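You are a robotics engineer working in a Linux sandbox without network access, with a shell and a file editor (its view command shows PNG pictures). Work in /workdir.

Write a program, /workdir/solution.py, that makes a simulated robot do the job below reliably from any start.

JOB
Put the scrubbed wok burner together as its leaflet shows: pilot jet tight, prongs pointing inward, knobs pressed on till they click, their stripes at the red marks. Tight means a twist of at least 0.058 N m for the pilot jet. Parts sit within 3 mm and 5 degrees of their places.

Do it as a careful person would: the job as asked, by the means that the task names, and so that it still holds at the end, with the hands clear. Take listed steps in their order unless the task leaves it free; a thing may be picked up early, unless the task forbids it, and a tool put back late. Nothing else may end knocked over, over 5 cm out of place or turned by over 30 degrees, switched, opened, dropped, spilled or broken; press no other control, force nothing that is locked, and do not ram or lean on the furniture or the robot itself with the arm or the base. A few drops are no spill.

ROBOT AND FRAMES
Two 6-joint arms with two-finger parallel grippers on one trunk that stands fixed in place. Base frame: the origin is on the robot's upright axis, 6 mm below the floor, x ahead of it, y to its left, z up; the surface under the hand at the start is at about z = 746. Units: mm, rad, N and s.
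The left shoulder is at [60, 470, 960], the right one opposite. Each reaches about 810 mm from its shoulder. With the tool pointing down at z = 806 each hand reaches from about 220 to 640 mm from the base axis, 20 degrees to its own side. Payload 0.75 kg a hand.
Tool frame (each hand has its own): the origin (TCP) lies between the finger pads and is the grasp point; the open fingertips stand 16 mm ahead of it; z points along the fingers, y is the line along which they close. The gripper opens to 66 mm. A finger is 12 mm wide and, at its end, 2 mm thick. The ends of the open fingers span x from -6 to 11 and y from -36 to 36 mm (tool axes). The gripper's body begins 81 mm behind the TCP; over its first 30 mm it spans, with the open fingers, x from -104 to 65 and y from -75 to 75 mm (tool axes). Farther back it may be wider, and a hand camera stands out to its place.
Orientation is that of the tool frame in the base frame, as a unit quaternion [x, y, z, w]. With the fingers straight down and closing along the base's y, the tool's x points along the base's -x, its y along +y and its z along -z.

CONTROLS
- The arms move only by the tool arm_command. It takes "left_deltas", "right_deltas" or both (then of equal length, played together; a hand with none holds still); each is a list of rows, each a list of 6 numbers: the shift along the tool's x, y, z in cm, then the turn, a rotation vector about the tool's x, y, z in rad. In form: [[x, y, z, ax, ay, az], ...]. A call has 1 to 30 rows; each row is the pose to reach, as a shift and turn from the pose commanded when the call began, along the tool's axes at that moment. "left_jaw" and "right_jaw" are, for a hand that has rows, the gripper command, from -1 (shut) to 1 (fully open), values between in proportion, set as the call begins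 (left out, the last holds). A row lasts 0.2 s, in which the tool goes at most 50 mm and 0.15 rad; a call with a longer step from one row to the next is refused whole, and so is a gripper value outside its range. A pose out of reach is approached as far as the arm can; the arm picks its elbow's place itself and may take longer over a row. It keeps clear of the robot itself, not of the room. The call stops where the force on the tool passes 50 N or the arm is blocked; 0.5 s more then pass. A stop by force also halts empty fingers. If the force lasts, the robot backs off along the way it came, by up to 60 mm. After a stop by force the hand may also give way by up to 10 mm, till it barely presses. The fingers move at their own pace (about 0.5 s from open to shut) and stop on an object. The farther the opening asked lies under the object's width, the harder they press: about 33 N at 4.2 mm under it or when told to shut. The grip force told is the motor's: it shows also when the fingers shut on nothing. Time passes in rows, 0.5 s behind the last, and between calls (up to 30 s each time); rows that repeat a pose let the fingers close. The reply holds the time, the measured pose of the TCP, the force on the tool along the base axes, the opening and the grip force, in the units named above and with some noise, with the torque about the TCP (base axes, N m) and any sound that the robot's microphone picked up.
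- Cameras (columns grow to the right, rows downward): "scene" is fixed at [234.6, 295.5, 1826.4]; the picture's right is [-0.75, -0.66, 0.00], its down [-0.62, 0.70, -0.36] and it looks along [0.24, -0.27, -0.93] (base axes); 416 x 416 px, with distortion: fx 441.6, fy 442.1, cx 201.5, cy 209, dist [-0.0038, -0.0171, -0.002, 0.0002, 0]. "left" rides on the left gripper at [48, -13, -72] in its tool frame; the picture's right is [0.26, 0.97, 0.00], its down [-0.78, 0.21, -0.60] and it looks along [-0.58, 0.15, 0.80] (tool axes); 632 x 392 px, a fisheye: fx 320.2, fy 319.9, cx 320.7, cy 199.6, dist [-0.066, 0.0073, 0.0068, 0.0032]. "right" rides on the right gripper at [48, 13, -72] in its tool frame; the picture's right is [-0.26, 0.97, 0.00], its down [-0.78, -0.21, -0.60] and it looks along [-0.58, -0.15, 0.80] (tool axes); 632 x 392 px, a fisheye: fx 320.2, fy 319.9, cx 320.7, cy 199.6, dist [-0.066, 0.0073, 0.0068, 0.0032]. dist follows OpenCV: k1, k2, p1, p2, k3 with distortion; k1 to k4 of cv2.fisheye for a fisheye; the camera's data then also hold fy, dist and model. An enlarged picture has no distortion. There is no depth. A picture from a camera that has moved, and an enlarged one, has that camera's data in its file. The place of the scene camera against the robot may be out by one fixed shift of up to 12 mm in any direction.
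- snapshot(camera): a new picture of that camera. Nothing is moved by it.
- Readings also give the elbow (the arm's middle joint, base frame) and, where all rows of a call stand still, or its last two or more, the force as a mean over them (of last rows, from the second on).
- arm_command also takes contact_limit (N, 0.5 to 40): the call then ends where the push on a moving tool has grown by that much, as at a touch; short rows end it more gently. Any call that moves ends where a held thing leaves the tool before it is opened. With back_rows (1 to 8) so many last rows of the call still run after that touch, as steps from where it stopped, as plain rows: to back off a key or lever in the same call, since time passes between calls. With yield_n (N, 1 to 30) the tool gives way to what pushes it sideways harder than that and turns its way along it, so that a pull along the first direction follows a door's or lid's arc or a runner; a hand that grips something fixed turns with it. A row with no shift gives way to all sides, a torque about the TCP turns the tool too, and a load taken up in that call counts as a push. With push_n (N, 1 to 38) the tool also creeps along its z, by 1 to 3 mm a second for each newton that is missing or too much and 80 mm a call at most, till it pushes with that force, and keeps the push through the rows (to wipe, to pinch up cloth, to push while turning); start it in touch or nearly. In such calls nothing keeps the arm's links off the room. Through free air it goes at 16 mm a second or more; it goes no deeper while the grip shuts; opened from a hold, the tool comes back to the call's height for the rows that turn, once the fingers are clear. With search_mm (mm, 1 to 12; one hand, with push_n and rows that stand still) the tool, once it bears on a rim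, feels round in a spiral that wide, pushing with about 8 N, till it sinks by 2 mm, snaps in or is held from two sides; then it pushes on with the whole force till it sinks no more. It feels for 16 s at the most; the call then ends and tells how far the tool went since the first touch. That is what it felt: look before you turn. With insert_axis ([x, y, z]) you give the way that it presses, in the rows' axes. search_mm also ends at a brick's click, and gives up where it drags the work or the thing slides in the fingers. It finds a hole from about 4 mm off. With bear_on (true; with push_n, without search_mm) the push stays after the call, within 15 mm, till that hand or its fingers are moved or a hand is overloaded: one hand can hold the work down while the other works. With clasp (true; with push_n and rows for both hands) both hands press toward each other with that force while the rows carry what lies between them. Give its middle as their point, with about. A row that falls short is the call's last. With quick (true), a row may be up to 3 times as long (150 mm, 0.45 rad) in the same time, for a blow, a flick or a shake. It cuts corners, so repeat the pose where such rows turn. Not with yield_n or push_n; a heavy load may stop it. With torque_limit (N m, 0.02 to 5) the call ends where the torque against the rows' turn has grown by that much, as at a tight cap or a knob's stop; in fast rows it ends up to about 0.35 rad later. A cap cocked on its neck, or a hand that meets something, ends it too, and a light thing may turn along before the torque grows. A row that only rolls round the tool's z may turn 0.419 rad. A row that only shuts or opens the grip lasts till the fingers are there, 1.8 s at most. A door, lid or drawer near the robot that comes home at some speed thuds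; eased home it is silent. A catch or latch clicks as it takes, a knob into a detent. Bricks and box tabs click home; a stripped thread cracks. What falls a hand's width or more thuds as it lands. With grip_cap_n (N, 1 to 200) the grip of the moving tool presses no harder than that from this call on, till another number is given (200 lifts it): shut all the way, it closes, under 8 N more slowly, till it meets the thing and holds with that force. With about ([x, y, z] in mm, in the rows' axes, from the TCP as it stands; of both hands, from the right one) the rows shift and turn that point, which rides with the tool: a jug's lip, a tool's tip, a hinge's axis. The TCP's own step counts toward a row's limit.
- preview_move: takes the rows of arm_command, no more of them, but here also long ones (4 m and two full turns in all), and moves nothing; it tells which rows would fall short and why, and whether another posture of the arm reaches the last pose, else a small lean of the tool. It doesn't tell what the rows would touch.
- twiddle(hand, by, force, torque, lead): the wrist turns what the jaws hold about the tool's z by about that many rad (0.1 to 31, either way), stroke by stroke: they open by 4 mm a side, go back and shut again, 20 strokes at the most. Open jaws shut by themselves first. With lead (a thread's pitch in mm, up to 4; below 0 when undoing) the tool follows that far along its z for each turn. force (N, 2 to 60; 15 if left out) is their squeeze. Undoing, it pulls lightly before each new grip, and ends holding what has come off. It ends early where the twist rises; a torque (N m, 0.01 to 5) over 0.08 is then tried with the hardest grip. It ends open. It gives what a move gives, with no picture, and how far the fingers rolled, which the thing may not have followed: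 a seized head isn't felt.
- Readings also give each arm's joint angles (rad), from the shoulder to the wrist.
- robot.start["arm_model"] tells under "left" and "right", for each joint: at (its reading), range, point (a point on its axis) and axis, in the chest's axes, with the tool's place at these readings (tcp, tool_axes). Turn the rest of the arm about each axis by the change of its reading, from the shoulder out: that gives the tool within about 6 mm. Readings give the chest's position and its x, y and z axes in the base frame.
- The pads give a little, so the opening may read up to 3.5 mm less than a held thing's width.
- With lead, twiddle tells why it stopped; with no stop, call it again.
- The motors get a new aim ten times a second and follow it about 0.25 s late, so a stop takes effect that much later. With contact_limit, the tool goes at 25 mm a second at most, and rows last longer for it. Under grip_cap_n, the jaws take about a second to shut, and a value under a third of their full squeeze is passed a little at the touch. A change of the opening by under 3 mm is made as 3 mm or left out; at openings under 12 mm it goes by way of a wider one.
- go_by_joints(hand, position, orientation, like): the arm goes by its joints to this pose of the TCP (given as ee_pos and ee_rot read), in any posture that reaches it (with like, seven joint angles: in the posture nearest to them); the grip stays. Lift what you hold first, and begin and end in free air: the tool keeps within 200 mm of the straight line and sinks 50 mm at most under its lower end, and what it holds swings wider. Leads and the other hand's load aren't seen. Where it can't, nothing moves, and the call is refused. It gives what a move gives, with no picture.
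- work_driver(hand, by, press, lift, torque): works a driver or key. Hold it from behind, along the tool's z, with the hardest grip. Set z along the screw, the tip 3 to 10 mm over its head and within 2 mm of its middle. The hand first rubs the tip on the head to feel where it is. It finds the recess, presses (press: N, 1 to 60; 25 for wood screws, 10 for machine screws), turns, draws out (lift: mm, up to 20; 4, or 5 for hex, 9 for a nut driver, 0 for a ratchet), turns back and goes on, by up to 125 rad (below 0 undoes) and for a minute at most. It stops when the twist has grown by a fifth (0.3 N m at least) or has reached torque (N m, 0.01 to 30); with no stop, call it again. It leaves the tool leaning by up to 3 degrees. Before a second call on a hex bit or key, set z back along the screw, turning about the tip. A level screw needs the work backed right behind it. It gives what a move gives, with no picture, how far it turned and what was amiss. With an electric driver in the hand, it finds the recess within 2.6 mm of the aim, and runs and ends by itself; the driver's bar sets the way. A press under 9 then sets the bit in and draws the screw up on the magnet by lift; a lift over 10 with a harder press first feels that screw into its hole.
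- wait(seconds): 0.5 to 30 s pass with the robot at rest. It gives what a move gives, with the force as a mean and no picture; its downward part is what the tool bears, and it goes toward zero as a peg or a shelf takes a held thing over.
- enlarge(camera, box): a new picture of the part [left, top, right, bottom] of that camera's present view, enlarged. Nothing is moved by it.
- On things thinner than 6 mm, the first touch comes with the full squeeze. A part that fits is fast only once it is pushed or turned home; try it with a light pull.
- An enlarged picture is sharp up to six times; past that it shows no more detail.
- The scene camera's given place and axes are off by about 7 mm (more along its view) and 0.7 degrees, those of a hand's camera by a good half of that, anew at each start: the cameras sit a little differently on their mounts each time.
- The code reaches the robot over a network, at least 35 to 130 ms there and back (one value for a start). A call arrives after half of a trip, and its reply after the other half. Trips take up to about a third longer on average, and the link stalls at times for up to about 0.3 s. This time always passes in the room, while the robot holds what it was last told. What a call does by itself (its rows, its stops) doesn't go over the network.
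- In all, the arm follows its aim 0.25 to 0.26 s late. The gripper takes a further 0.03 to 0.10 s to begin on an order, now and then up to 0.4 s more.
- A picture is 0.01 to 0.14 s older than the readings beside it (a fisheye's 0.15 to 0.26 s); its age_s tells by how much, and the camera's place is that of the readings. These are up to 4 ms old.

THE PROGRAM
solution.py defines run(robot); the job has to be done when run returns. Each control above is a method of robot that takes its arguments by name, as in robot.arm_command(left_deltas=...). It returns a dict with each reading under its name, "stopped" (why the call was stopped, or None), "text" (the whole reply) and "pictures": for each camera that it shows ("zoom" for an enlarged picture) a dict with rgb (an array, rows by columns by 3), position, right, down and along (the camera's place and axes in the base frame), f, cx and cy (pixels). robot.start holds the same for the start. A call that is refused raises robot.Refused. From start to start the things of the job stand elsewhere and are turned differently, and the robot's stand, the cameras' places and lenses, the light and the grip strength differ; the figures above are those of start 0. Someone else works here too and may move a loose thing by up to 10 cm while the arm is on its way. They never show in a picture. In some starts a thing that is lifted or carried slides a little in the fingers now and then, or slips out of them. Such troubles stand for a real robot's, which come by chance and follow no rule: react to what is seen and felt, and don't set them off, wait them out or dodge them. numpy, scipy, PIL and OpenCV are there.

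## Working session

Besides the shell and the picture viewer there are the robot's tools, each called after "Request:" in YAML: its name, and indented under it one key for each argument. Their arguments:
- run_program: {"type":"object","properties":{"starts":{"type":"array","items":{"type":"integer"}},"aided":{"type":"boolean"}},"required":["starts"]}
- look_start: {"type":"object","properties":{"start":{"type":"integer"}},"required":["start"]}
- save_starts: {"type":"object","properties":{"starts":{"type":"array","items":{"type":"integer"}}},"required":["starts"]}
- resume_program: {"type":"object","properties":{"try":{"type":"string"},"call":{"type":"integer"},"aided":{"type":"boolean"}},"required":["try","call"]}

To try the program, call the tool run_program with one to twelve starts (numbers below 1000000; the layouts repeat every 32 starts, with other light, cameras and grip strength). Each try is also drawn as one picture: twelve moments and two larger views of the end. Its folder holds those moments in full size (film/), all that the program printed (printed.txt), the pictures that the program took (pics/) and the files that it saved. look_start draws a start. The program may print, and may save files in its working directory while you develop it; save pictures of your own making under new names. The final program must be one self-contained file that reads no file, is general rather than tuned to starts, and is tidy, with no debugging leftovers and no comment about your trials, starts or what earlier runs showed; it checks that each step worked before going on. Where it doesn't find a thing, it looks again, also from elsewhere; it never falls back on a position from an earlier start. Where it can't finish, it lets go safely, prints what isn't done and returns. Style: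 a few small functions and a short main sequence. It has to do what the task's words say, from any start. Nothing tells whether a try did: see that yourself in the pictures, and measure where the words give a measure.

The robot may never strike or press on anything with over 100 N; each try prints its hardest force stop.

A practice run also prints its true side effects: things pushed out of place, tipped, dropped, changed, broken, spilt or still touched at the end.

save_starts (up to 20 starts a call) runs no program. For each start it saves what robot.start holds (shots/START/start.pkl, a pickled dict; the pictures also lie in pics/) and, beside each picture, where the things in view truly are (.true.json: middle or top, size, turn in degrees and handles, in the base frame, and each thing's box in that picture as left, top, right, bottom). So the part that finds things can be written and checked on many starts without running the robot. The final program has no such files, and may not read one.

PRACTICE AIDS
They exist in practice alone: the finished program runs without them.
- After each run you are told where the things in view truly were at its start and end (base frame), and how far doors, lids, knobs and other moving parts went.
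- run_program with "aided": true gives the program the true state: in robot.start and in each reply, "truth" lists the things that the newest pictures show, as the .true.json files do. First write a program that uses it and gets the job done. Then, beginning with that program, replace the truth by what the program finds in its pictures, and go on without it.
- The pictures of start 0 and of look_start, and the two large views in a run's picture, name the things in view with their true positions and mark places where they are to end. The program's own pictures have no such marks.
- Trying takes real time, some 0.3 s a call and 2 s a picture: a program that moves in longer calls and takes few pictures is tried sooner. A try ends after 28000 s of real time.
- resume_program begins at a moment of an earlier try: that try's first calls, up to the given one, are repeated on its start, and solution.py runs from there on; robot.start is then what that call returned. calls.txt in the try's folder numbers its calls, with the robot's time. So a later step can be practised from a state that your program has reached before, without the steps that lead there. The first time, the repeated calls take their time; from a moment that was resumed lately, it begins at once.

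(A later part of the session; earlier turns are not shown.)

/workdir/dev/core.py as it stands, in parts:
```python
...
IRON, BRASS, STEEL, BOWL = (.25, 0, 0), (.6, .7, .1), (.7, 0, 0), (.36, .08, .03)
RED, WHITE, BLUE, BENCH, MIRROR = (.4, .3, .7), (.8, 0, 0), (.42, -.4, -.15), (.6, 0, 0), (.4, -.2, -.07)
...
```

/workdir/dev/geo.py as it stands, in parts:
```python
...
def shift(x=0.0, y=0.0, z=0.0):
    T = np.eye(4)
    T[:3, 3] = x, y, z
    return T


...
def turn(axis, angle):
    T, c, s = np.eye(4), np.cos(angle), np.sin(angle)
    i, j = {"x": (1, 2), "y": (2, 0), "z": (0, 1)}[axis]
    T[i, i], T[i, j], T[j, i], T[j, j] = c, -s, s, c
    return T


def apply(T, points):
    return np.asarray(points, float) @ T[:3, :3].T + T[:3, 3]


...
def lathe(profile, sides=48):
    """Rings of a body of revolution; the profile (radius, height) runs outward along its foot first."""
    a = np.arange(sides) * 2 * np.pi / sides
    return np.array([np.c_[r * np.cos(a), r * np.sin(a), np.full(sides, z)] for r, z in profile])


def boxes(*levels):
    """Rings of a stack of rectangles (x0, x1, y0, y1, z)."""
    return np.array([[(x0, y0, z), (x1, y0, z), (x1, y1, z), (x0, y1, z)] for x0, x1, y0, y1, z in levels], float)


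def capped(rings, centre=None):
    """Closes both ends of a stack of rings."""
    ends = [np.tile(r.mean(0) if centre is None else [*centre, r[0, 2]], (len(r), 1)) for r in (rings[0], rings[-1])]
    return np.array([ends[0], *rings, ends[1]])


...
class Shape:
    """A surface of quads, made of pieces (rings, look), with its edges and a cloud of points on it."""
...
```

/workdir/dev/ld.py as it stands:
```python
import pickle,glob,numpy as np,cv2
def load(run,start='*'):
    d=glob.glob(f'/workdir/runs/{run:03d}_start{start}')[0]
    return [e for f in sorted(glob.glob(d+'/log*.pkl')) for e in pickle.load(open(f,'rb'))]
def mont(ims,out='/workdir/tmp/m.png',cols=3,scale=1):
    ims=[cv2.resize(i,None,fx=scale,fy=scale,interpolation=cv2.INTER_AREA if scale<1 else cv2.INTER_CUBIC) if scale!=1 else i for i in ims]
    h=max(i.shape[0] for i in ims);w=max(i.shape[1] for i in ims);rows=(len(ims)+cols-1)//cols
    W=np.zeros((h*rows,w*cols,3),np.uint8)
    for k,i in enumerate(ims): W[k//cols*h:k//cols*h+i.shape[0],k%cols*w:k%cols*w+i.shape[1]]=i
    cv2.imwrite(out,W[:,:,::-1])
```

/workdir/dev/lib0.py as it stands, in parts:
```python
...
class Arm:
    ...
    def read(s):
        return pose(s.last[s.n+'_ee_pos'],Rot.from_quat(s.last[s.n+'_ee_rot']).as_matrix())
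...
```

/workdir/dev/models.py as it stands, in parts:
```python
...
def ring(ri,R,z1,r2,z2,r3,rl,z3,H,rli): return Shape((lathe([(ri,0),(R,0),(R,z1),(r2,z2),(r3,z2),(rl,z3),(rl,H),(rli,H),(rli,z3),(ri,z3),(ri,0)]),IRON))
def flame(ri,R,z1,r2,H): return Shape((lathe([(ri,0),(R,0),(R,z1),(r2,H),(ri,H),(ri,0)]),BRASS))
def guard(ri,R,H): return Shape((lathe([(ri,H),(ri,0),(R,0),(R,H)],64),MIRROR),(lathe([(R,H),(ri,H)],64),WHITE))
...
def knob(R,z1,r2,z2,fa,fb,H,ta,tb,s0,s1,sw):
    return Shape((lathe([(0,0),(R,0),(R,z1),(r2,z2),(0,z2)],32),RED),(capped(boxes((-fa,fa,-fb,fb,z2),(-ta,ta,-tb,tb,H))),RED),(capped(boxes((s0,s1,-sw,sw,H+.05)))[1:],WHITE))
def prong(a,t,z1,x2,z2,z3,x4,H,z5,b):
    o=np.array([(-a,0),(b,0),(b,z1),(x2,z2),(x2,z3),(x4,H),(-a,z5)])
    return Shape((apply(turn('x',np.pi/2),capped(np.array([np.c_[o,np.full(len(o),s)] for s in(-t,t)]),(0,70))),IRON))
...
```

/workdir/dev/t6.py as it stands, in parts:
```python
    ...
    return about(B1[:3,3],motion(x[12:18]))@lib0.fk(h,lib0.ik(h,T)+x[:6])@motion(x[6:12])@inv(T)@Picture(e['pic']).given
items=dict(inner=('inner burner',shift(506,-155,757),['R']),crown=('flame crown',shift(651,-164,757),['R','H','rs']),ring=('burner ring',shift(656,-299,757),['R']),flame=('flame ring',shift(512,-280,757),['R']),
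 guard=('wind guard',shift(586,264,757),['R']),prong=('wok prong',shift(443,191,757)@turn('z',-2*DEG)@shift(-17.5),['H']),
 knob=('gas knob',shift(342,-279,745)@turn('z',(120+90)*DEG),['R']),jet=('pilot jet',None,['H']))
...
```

View /workdir/tmp/m.png

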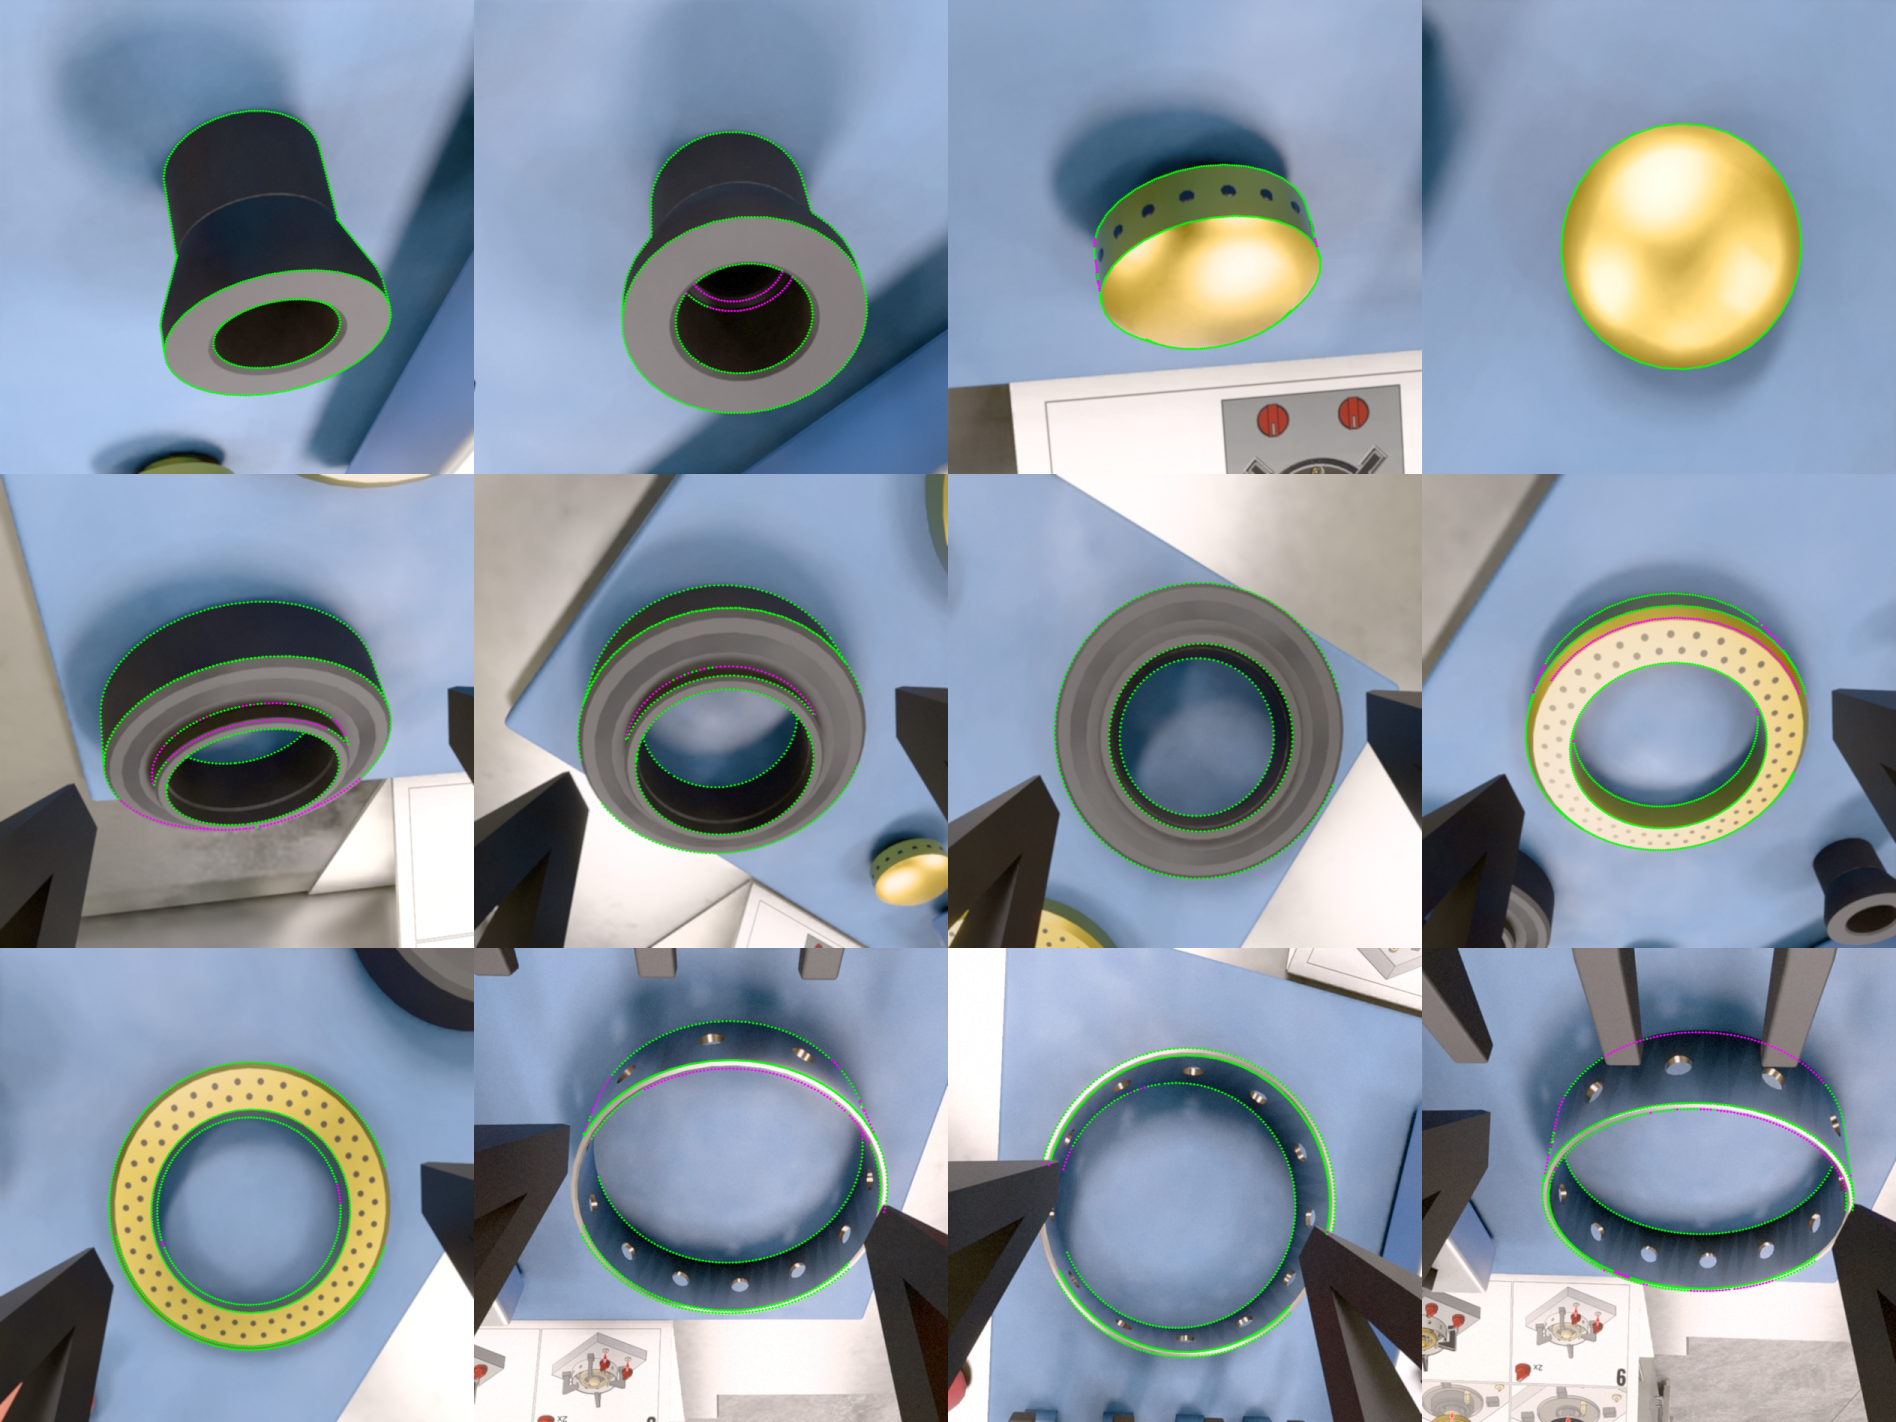

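```bash
cd /workdir/dev; export OMP_NUM_THREADS=1; python3 - <<'E'
import re
s=open('models.py').read()
def rep(name,params,code):
    global s
    s=re.sub(r'\n %s=dict\(.*\),'%name,'\n %s=dict(%s),'%(name,params),s)
    s=re.sub(r'def %s\(.*?(?=\ndef )'%name,lambda m:code,s,flags=re.S)
rep('ring','ri=32,R=53,z1=22.5,z2=25,rl=36.5,z3=31.5,H=33,ci=1.5,co=.5',"def ring(ri,R,z1,z2,rl,z3,H,ci,co): return Shape((lathe([(ri+ci,0),(R-co,0),(R,co),(R,z1),(R-2,z1+2),(rl,z2),(rl,z3),(rl-1.5,H),(ri,H),(ri,ci),(ri+ci,0)]),IRON))")
rep('flame','ri=37,R=53,z1=12,r2=50.5,H=16,ci=1.5,co=.5',"def flame(ri,R,z1,r2,H,ci,co): return Shape((lathe([(ri+ci,0),(R-co,0),(R,co),(R,z1),(r2,H),(ri,H),(ri,ci),(ri+ci,0)]),BRASS))")
rep('guard','ri=77.8,R=81,H=46,ci=1.5,rb=78,Rb=81,zb=45.5',"def guard(ri,R,H,ci,rb,Rb,zb): return Shape((lathe([(ri,H),(rb,ci),(rb+1.5,0),(Rb,0),(R,H)],64),MIRROR),(lathe([(R,H),(ri,H)],64),WHITE))")
open('models.py','w').write(s)
s=open('t6.py').read()
s=s.replace("757),['R']),flame","757),['R','H']),flame").replace("-280,757),['R']","-280,757),['R','H']").replace("264,757),['R']","264,757),['H']")
open('t6.py','w').write(s)
E
RE=6,4,3,3,2,2 python3 t6.py ring flame guard; python3 t6.py knob jet prong
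```

```text
ring moved [-0.32 -0.8   2.12] 0.6311633486873931
scores [0.79 0.85 0.93 0.89]
ri=32.01(0.03) z1=23.99(0.06) z2=26.03(0.14) rl=35.89(0.08) z3=31.62(0.13) ci=1.75(0.11) co=2.16(0.10)
flame moved [-0.08  0.11  1.11] 0.7032585538663156
scores [0.86 0.89 0.93]
ri=36.81(0.02) z1=12.77(0.09) r2=50.64(0.10) ci=1.95(0.11) co=0.26(0.17)
guard moved [ 1.51 -0.38 -1.41] 0.7150393982010149
scores [0.78 0.87 0.76 0.8 ]
ri=78.35(0.07) R=81.75(0.07) ci=1.64(0.13) rb=78.65(0.09) Rb=81.62(0.09) zb=45.50(1.00)
knob moved [-0.63  0.73  1.7 ] 0.27878051910529045
scores [0.63 0.62 0.58]
z1=12.81(0.09) r2=18.01(0.03) z2=12.81(0.10) fa=18.03(0.21) fb=5.97(0.04) H=30.81(0.13) ta=18.19(0.07) tb=4.90(0.03) s0=2.67(0.11) s1=18.29(0.10) sw=1.59(0.03)
jet moved [-0.02 -0.02  0.01] 0.5295455398757127
scores [0.7  0.68 0.87 0.82]
R=7.47(0.03) z1=11.56(0.08) h=7.54(0.03) z2=29.84(0.11) z3=34.90(0.11) h2=3.02(0.13) rn=3.91(0.05) z4=38.99(0.11) rt=2.14(0.42) rb=3.21(0.04)
prong moved [ 1.73  0.99 -4.38] 0.3469554745749277
scores [0.45 0.29 0.8  0.84]
a=9.48(0.38) t=5.68(0.03) z1=55.34(0.39) x2=44.23(0.42) z2=70.19(0.48) z3=78.33(0.31) x4=-2.55(0.75) z5=78.30(0.38) b=9.54(0.39)
```

View /workdir/tmp/m.png

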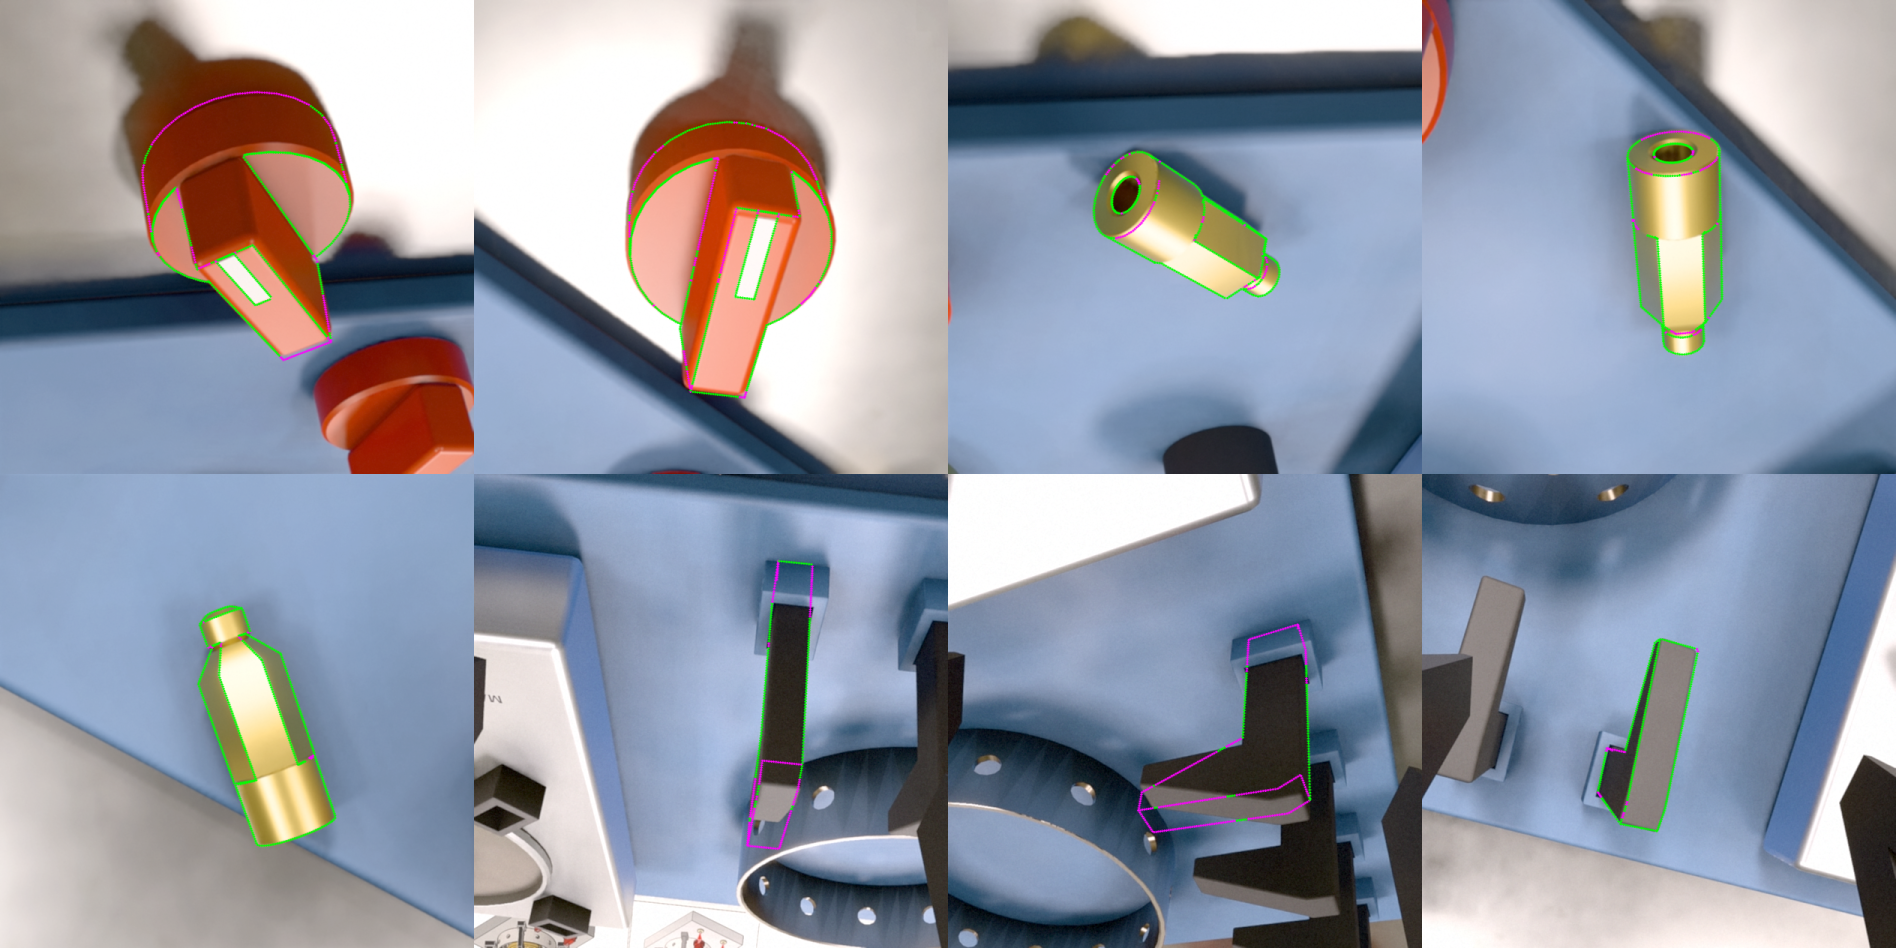

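```bash
cd /workdir/dev; export OMP_NUM_THREADS=1; python3 - <<'E'
import re
s=open('models.py').read()
def rep(name,params,code):
    global s
    s=re.sub(r'\n %s=dict\(.*\),'%name,'\n %s=dict(%s),'%(name,params),s)
    s=re.sub(r'def %s\(.*?(?=\ndef )'%name,lambda m:code,s,flags=re.S)
rep('prong','a=10,t=6,z1=54,x2=45,z2=60,z3=68,x4=2,H=82,ha=14,hb=10,hi=11,hj=7,hz=14','''def prong(a,t,z1,x2,z2,z3,x4,H,ha,hb,hi,hj,hz):
    o=np.array([(-a,0),(a,0),(a,z1),(x2,z2),(x2,z3),(x4,H),(-a,H)])
    return Shape((apply(turn('x',np.pi/2),capped(np.array([np.c_[o,np.full(len(o),s)] for s in(-t,t)]),(0,65))),IRON),(boxes((-ha,ha,-hb,hb,0),(-ha,ha,-hb,hb,hz),(-hi,hi,-hj,hj,hz),(-hi,hi,-hj,hj,0)),BLUE))''')
rep('knob','R=18,z1=12,fa=19,fb=6,H=30,ta=18,tb=4.9,s0=2.7,s1=18,sw=1.6,fz=12','''def knob(R,z1,fa,fb,H,ta,tb,s0,s1,sw,fz):
    return Shape((lathe([(0,0),(R,0),(R,z1),(0,z1)],32),RED),(capped(boxes((-fa,fa,-fb,fb,z1),(-ta,ta,-tb,tb,H))),RED),(capped(boxes((s0,s1,-sw,sw,H+.05)))[1:],WHITE))''')
open('models.py','w').write(s)
s=open('t6.py').read()
s=s.replace("shift(-17.5),['H']","shift(-17.5),['H','hz']")
open('t6.py','w').write(s)
E
python3 t6.py prong knob
python3 - <<'E'
import json,numpy as np
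np.set_printoptions(suppress=True,linewidth=200,precision=1)
R=[]
for s in range(32):
    T={}
    for c in('scene','left','right'):
        for t in json.load(open(f'/workdir/shots/{s}/pics/000_{c}.true.json'))['things']: T[t['name'],tuple(t['centre'])]=t
    b=[t for t in T.values() if t['name']=='wok burner body'][0];a=np.radians(b['yaw']+90);Rm=np.array([[np.cos(a),-np.sin(a)],[np.sin(a),np.cos(a)]])
    f=lambda t:(np.array(t['centre'][:2])-b['centre'][:2])@Rm-[17.5,0]
    pr=sorted([tuple(f(t)) for t in T.values() if 'prong' in t['name']],key=lambda p:p[1])
    if s%3==0: print(s,[f(t) for t in T.values() if 'board' in t['name']],np.array(pr).ravel(),[(t['name'][-8:],f(t),t['size'],t.get('tilt'),np.array(t['foot_top_z'])-b['foot_top_z'][0]-45) for t in T.values() if t['name'] not in('inner burner','flame crown','burner ring','flame ring','wind guard','wok prong','pilot jet','gas knob','wok burner body','burner board')])
E
cat > v1.py <<'E'
from ld import *
S=[l for l in load(12) if l['tag']=='shot']
g=lambda i:(255*(S[i]['pic']['rgb']/255.)**.55).astype('u1')
mont([g(i) for i in (1,3,5,7,11,13,15,17)],out='/workdir/tmp/m2.png',cols=4,scale=.7)
print([S[i][S[i]['hand']+'_opening'] for i in (1,3,5,7,11,13,15,17)])
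E
python3 v1.py
```

```text
prong moved [ 1.22  0.95 -1.38] 0.4643178480279947
scores [0.78 0.77 0.87 0.88]
a=9.65(0.06) t=5.73(0.03) z1=54.82(0.23) x2=44.90(0.15) z2=54.82(0.29) z3=64.00(0.20) x4=0.06(0.36) ha=14.55(0.06) hb=10.60(0.05) hi=10.43(0.08) hj=6.47(0.06)
knob moved [-0.41  0.88  1.53] 0.37290087187938264
scores [0.63 0.62 0.59]
z1=11.80(0.08) fa=17.89(0.29) fb=6.14(0.04) H=29.12(0.11) ta=18.22(0.06) tb=4.85(0.03) s0=2.57(0.11) s1=18.31(0.10) sw=1.57(0.03) fz=12.00(1.00)
0 [array([-10.4,   0.3])] [-128.4  178.6 -129.   230.9 -128.5  283.2 -129.1  334.5] []
3 [array([-9.4, -0.2])] [-128.8  178.3 -128.2  230.7 -128.6  281.9 -129.   334.2] []
6 [array([-9.4, -0.2])] [-128.8  178.3 -128.2  230.7 -128.7  282.9 -129.   334.2] []
9 [array([-9.4, -0. ])] [-127.1  179.  -127.4  230.3 -126.8  282.8 -127.   334.1] []
12 [array([-10.5,   0.4])] [-129.   178.4 -129.7  230.4 -129.4  282.5 -130.2  334.6] []
15 [array([-9.5,  0.1])] [-128.6  178.1 -128.5  230.1 -129.4  282.1 -129.3  334.1] []
18 [array([-10.5,   0.5])] [-129.2  178.6 -129.9  230.7 -129.5  282.9 -130.1  335. ] []
21 [array([-10.5,   0. ])] [-127.5  179.  -127.5  231.  -127.5  283.  -127.5  335. ] []
24 [array([-9.5, -0.4])] [-128.3  178.  -128.6  230.1 -128.9  282.2 -129.2  334.3] []
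27 [array([-10.5,   0.4])] [-127.   179.5 -127.8  231.5 -127.5  283.6 -127.2  335.7] []
30 [array([-9.5, -0.4])] [-128.3  178.  -129.6  230.2 -129.9  281.3 -130.2  333.4] []
[66.0, 45.9, 26.0, 0.0, 66.0, 45.9, 26.0, 0.0]
```

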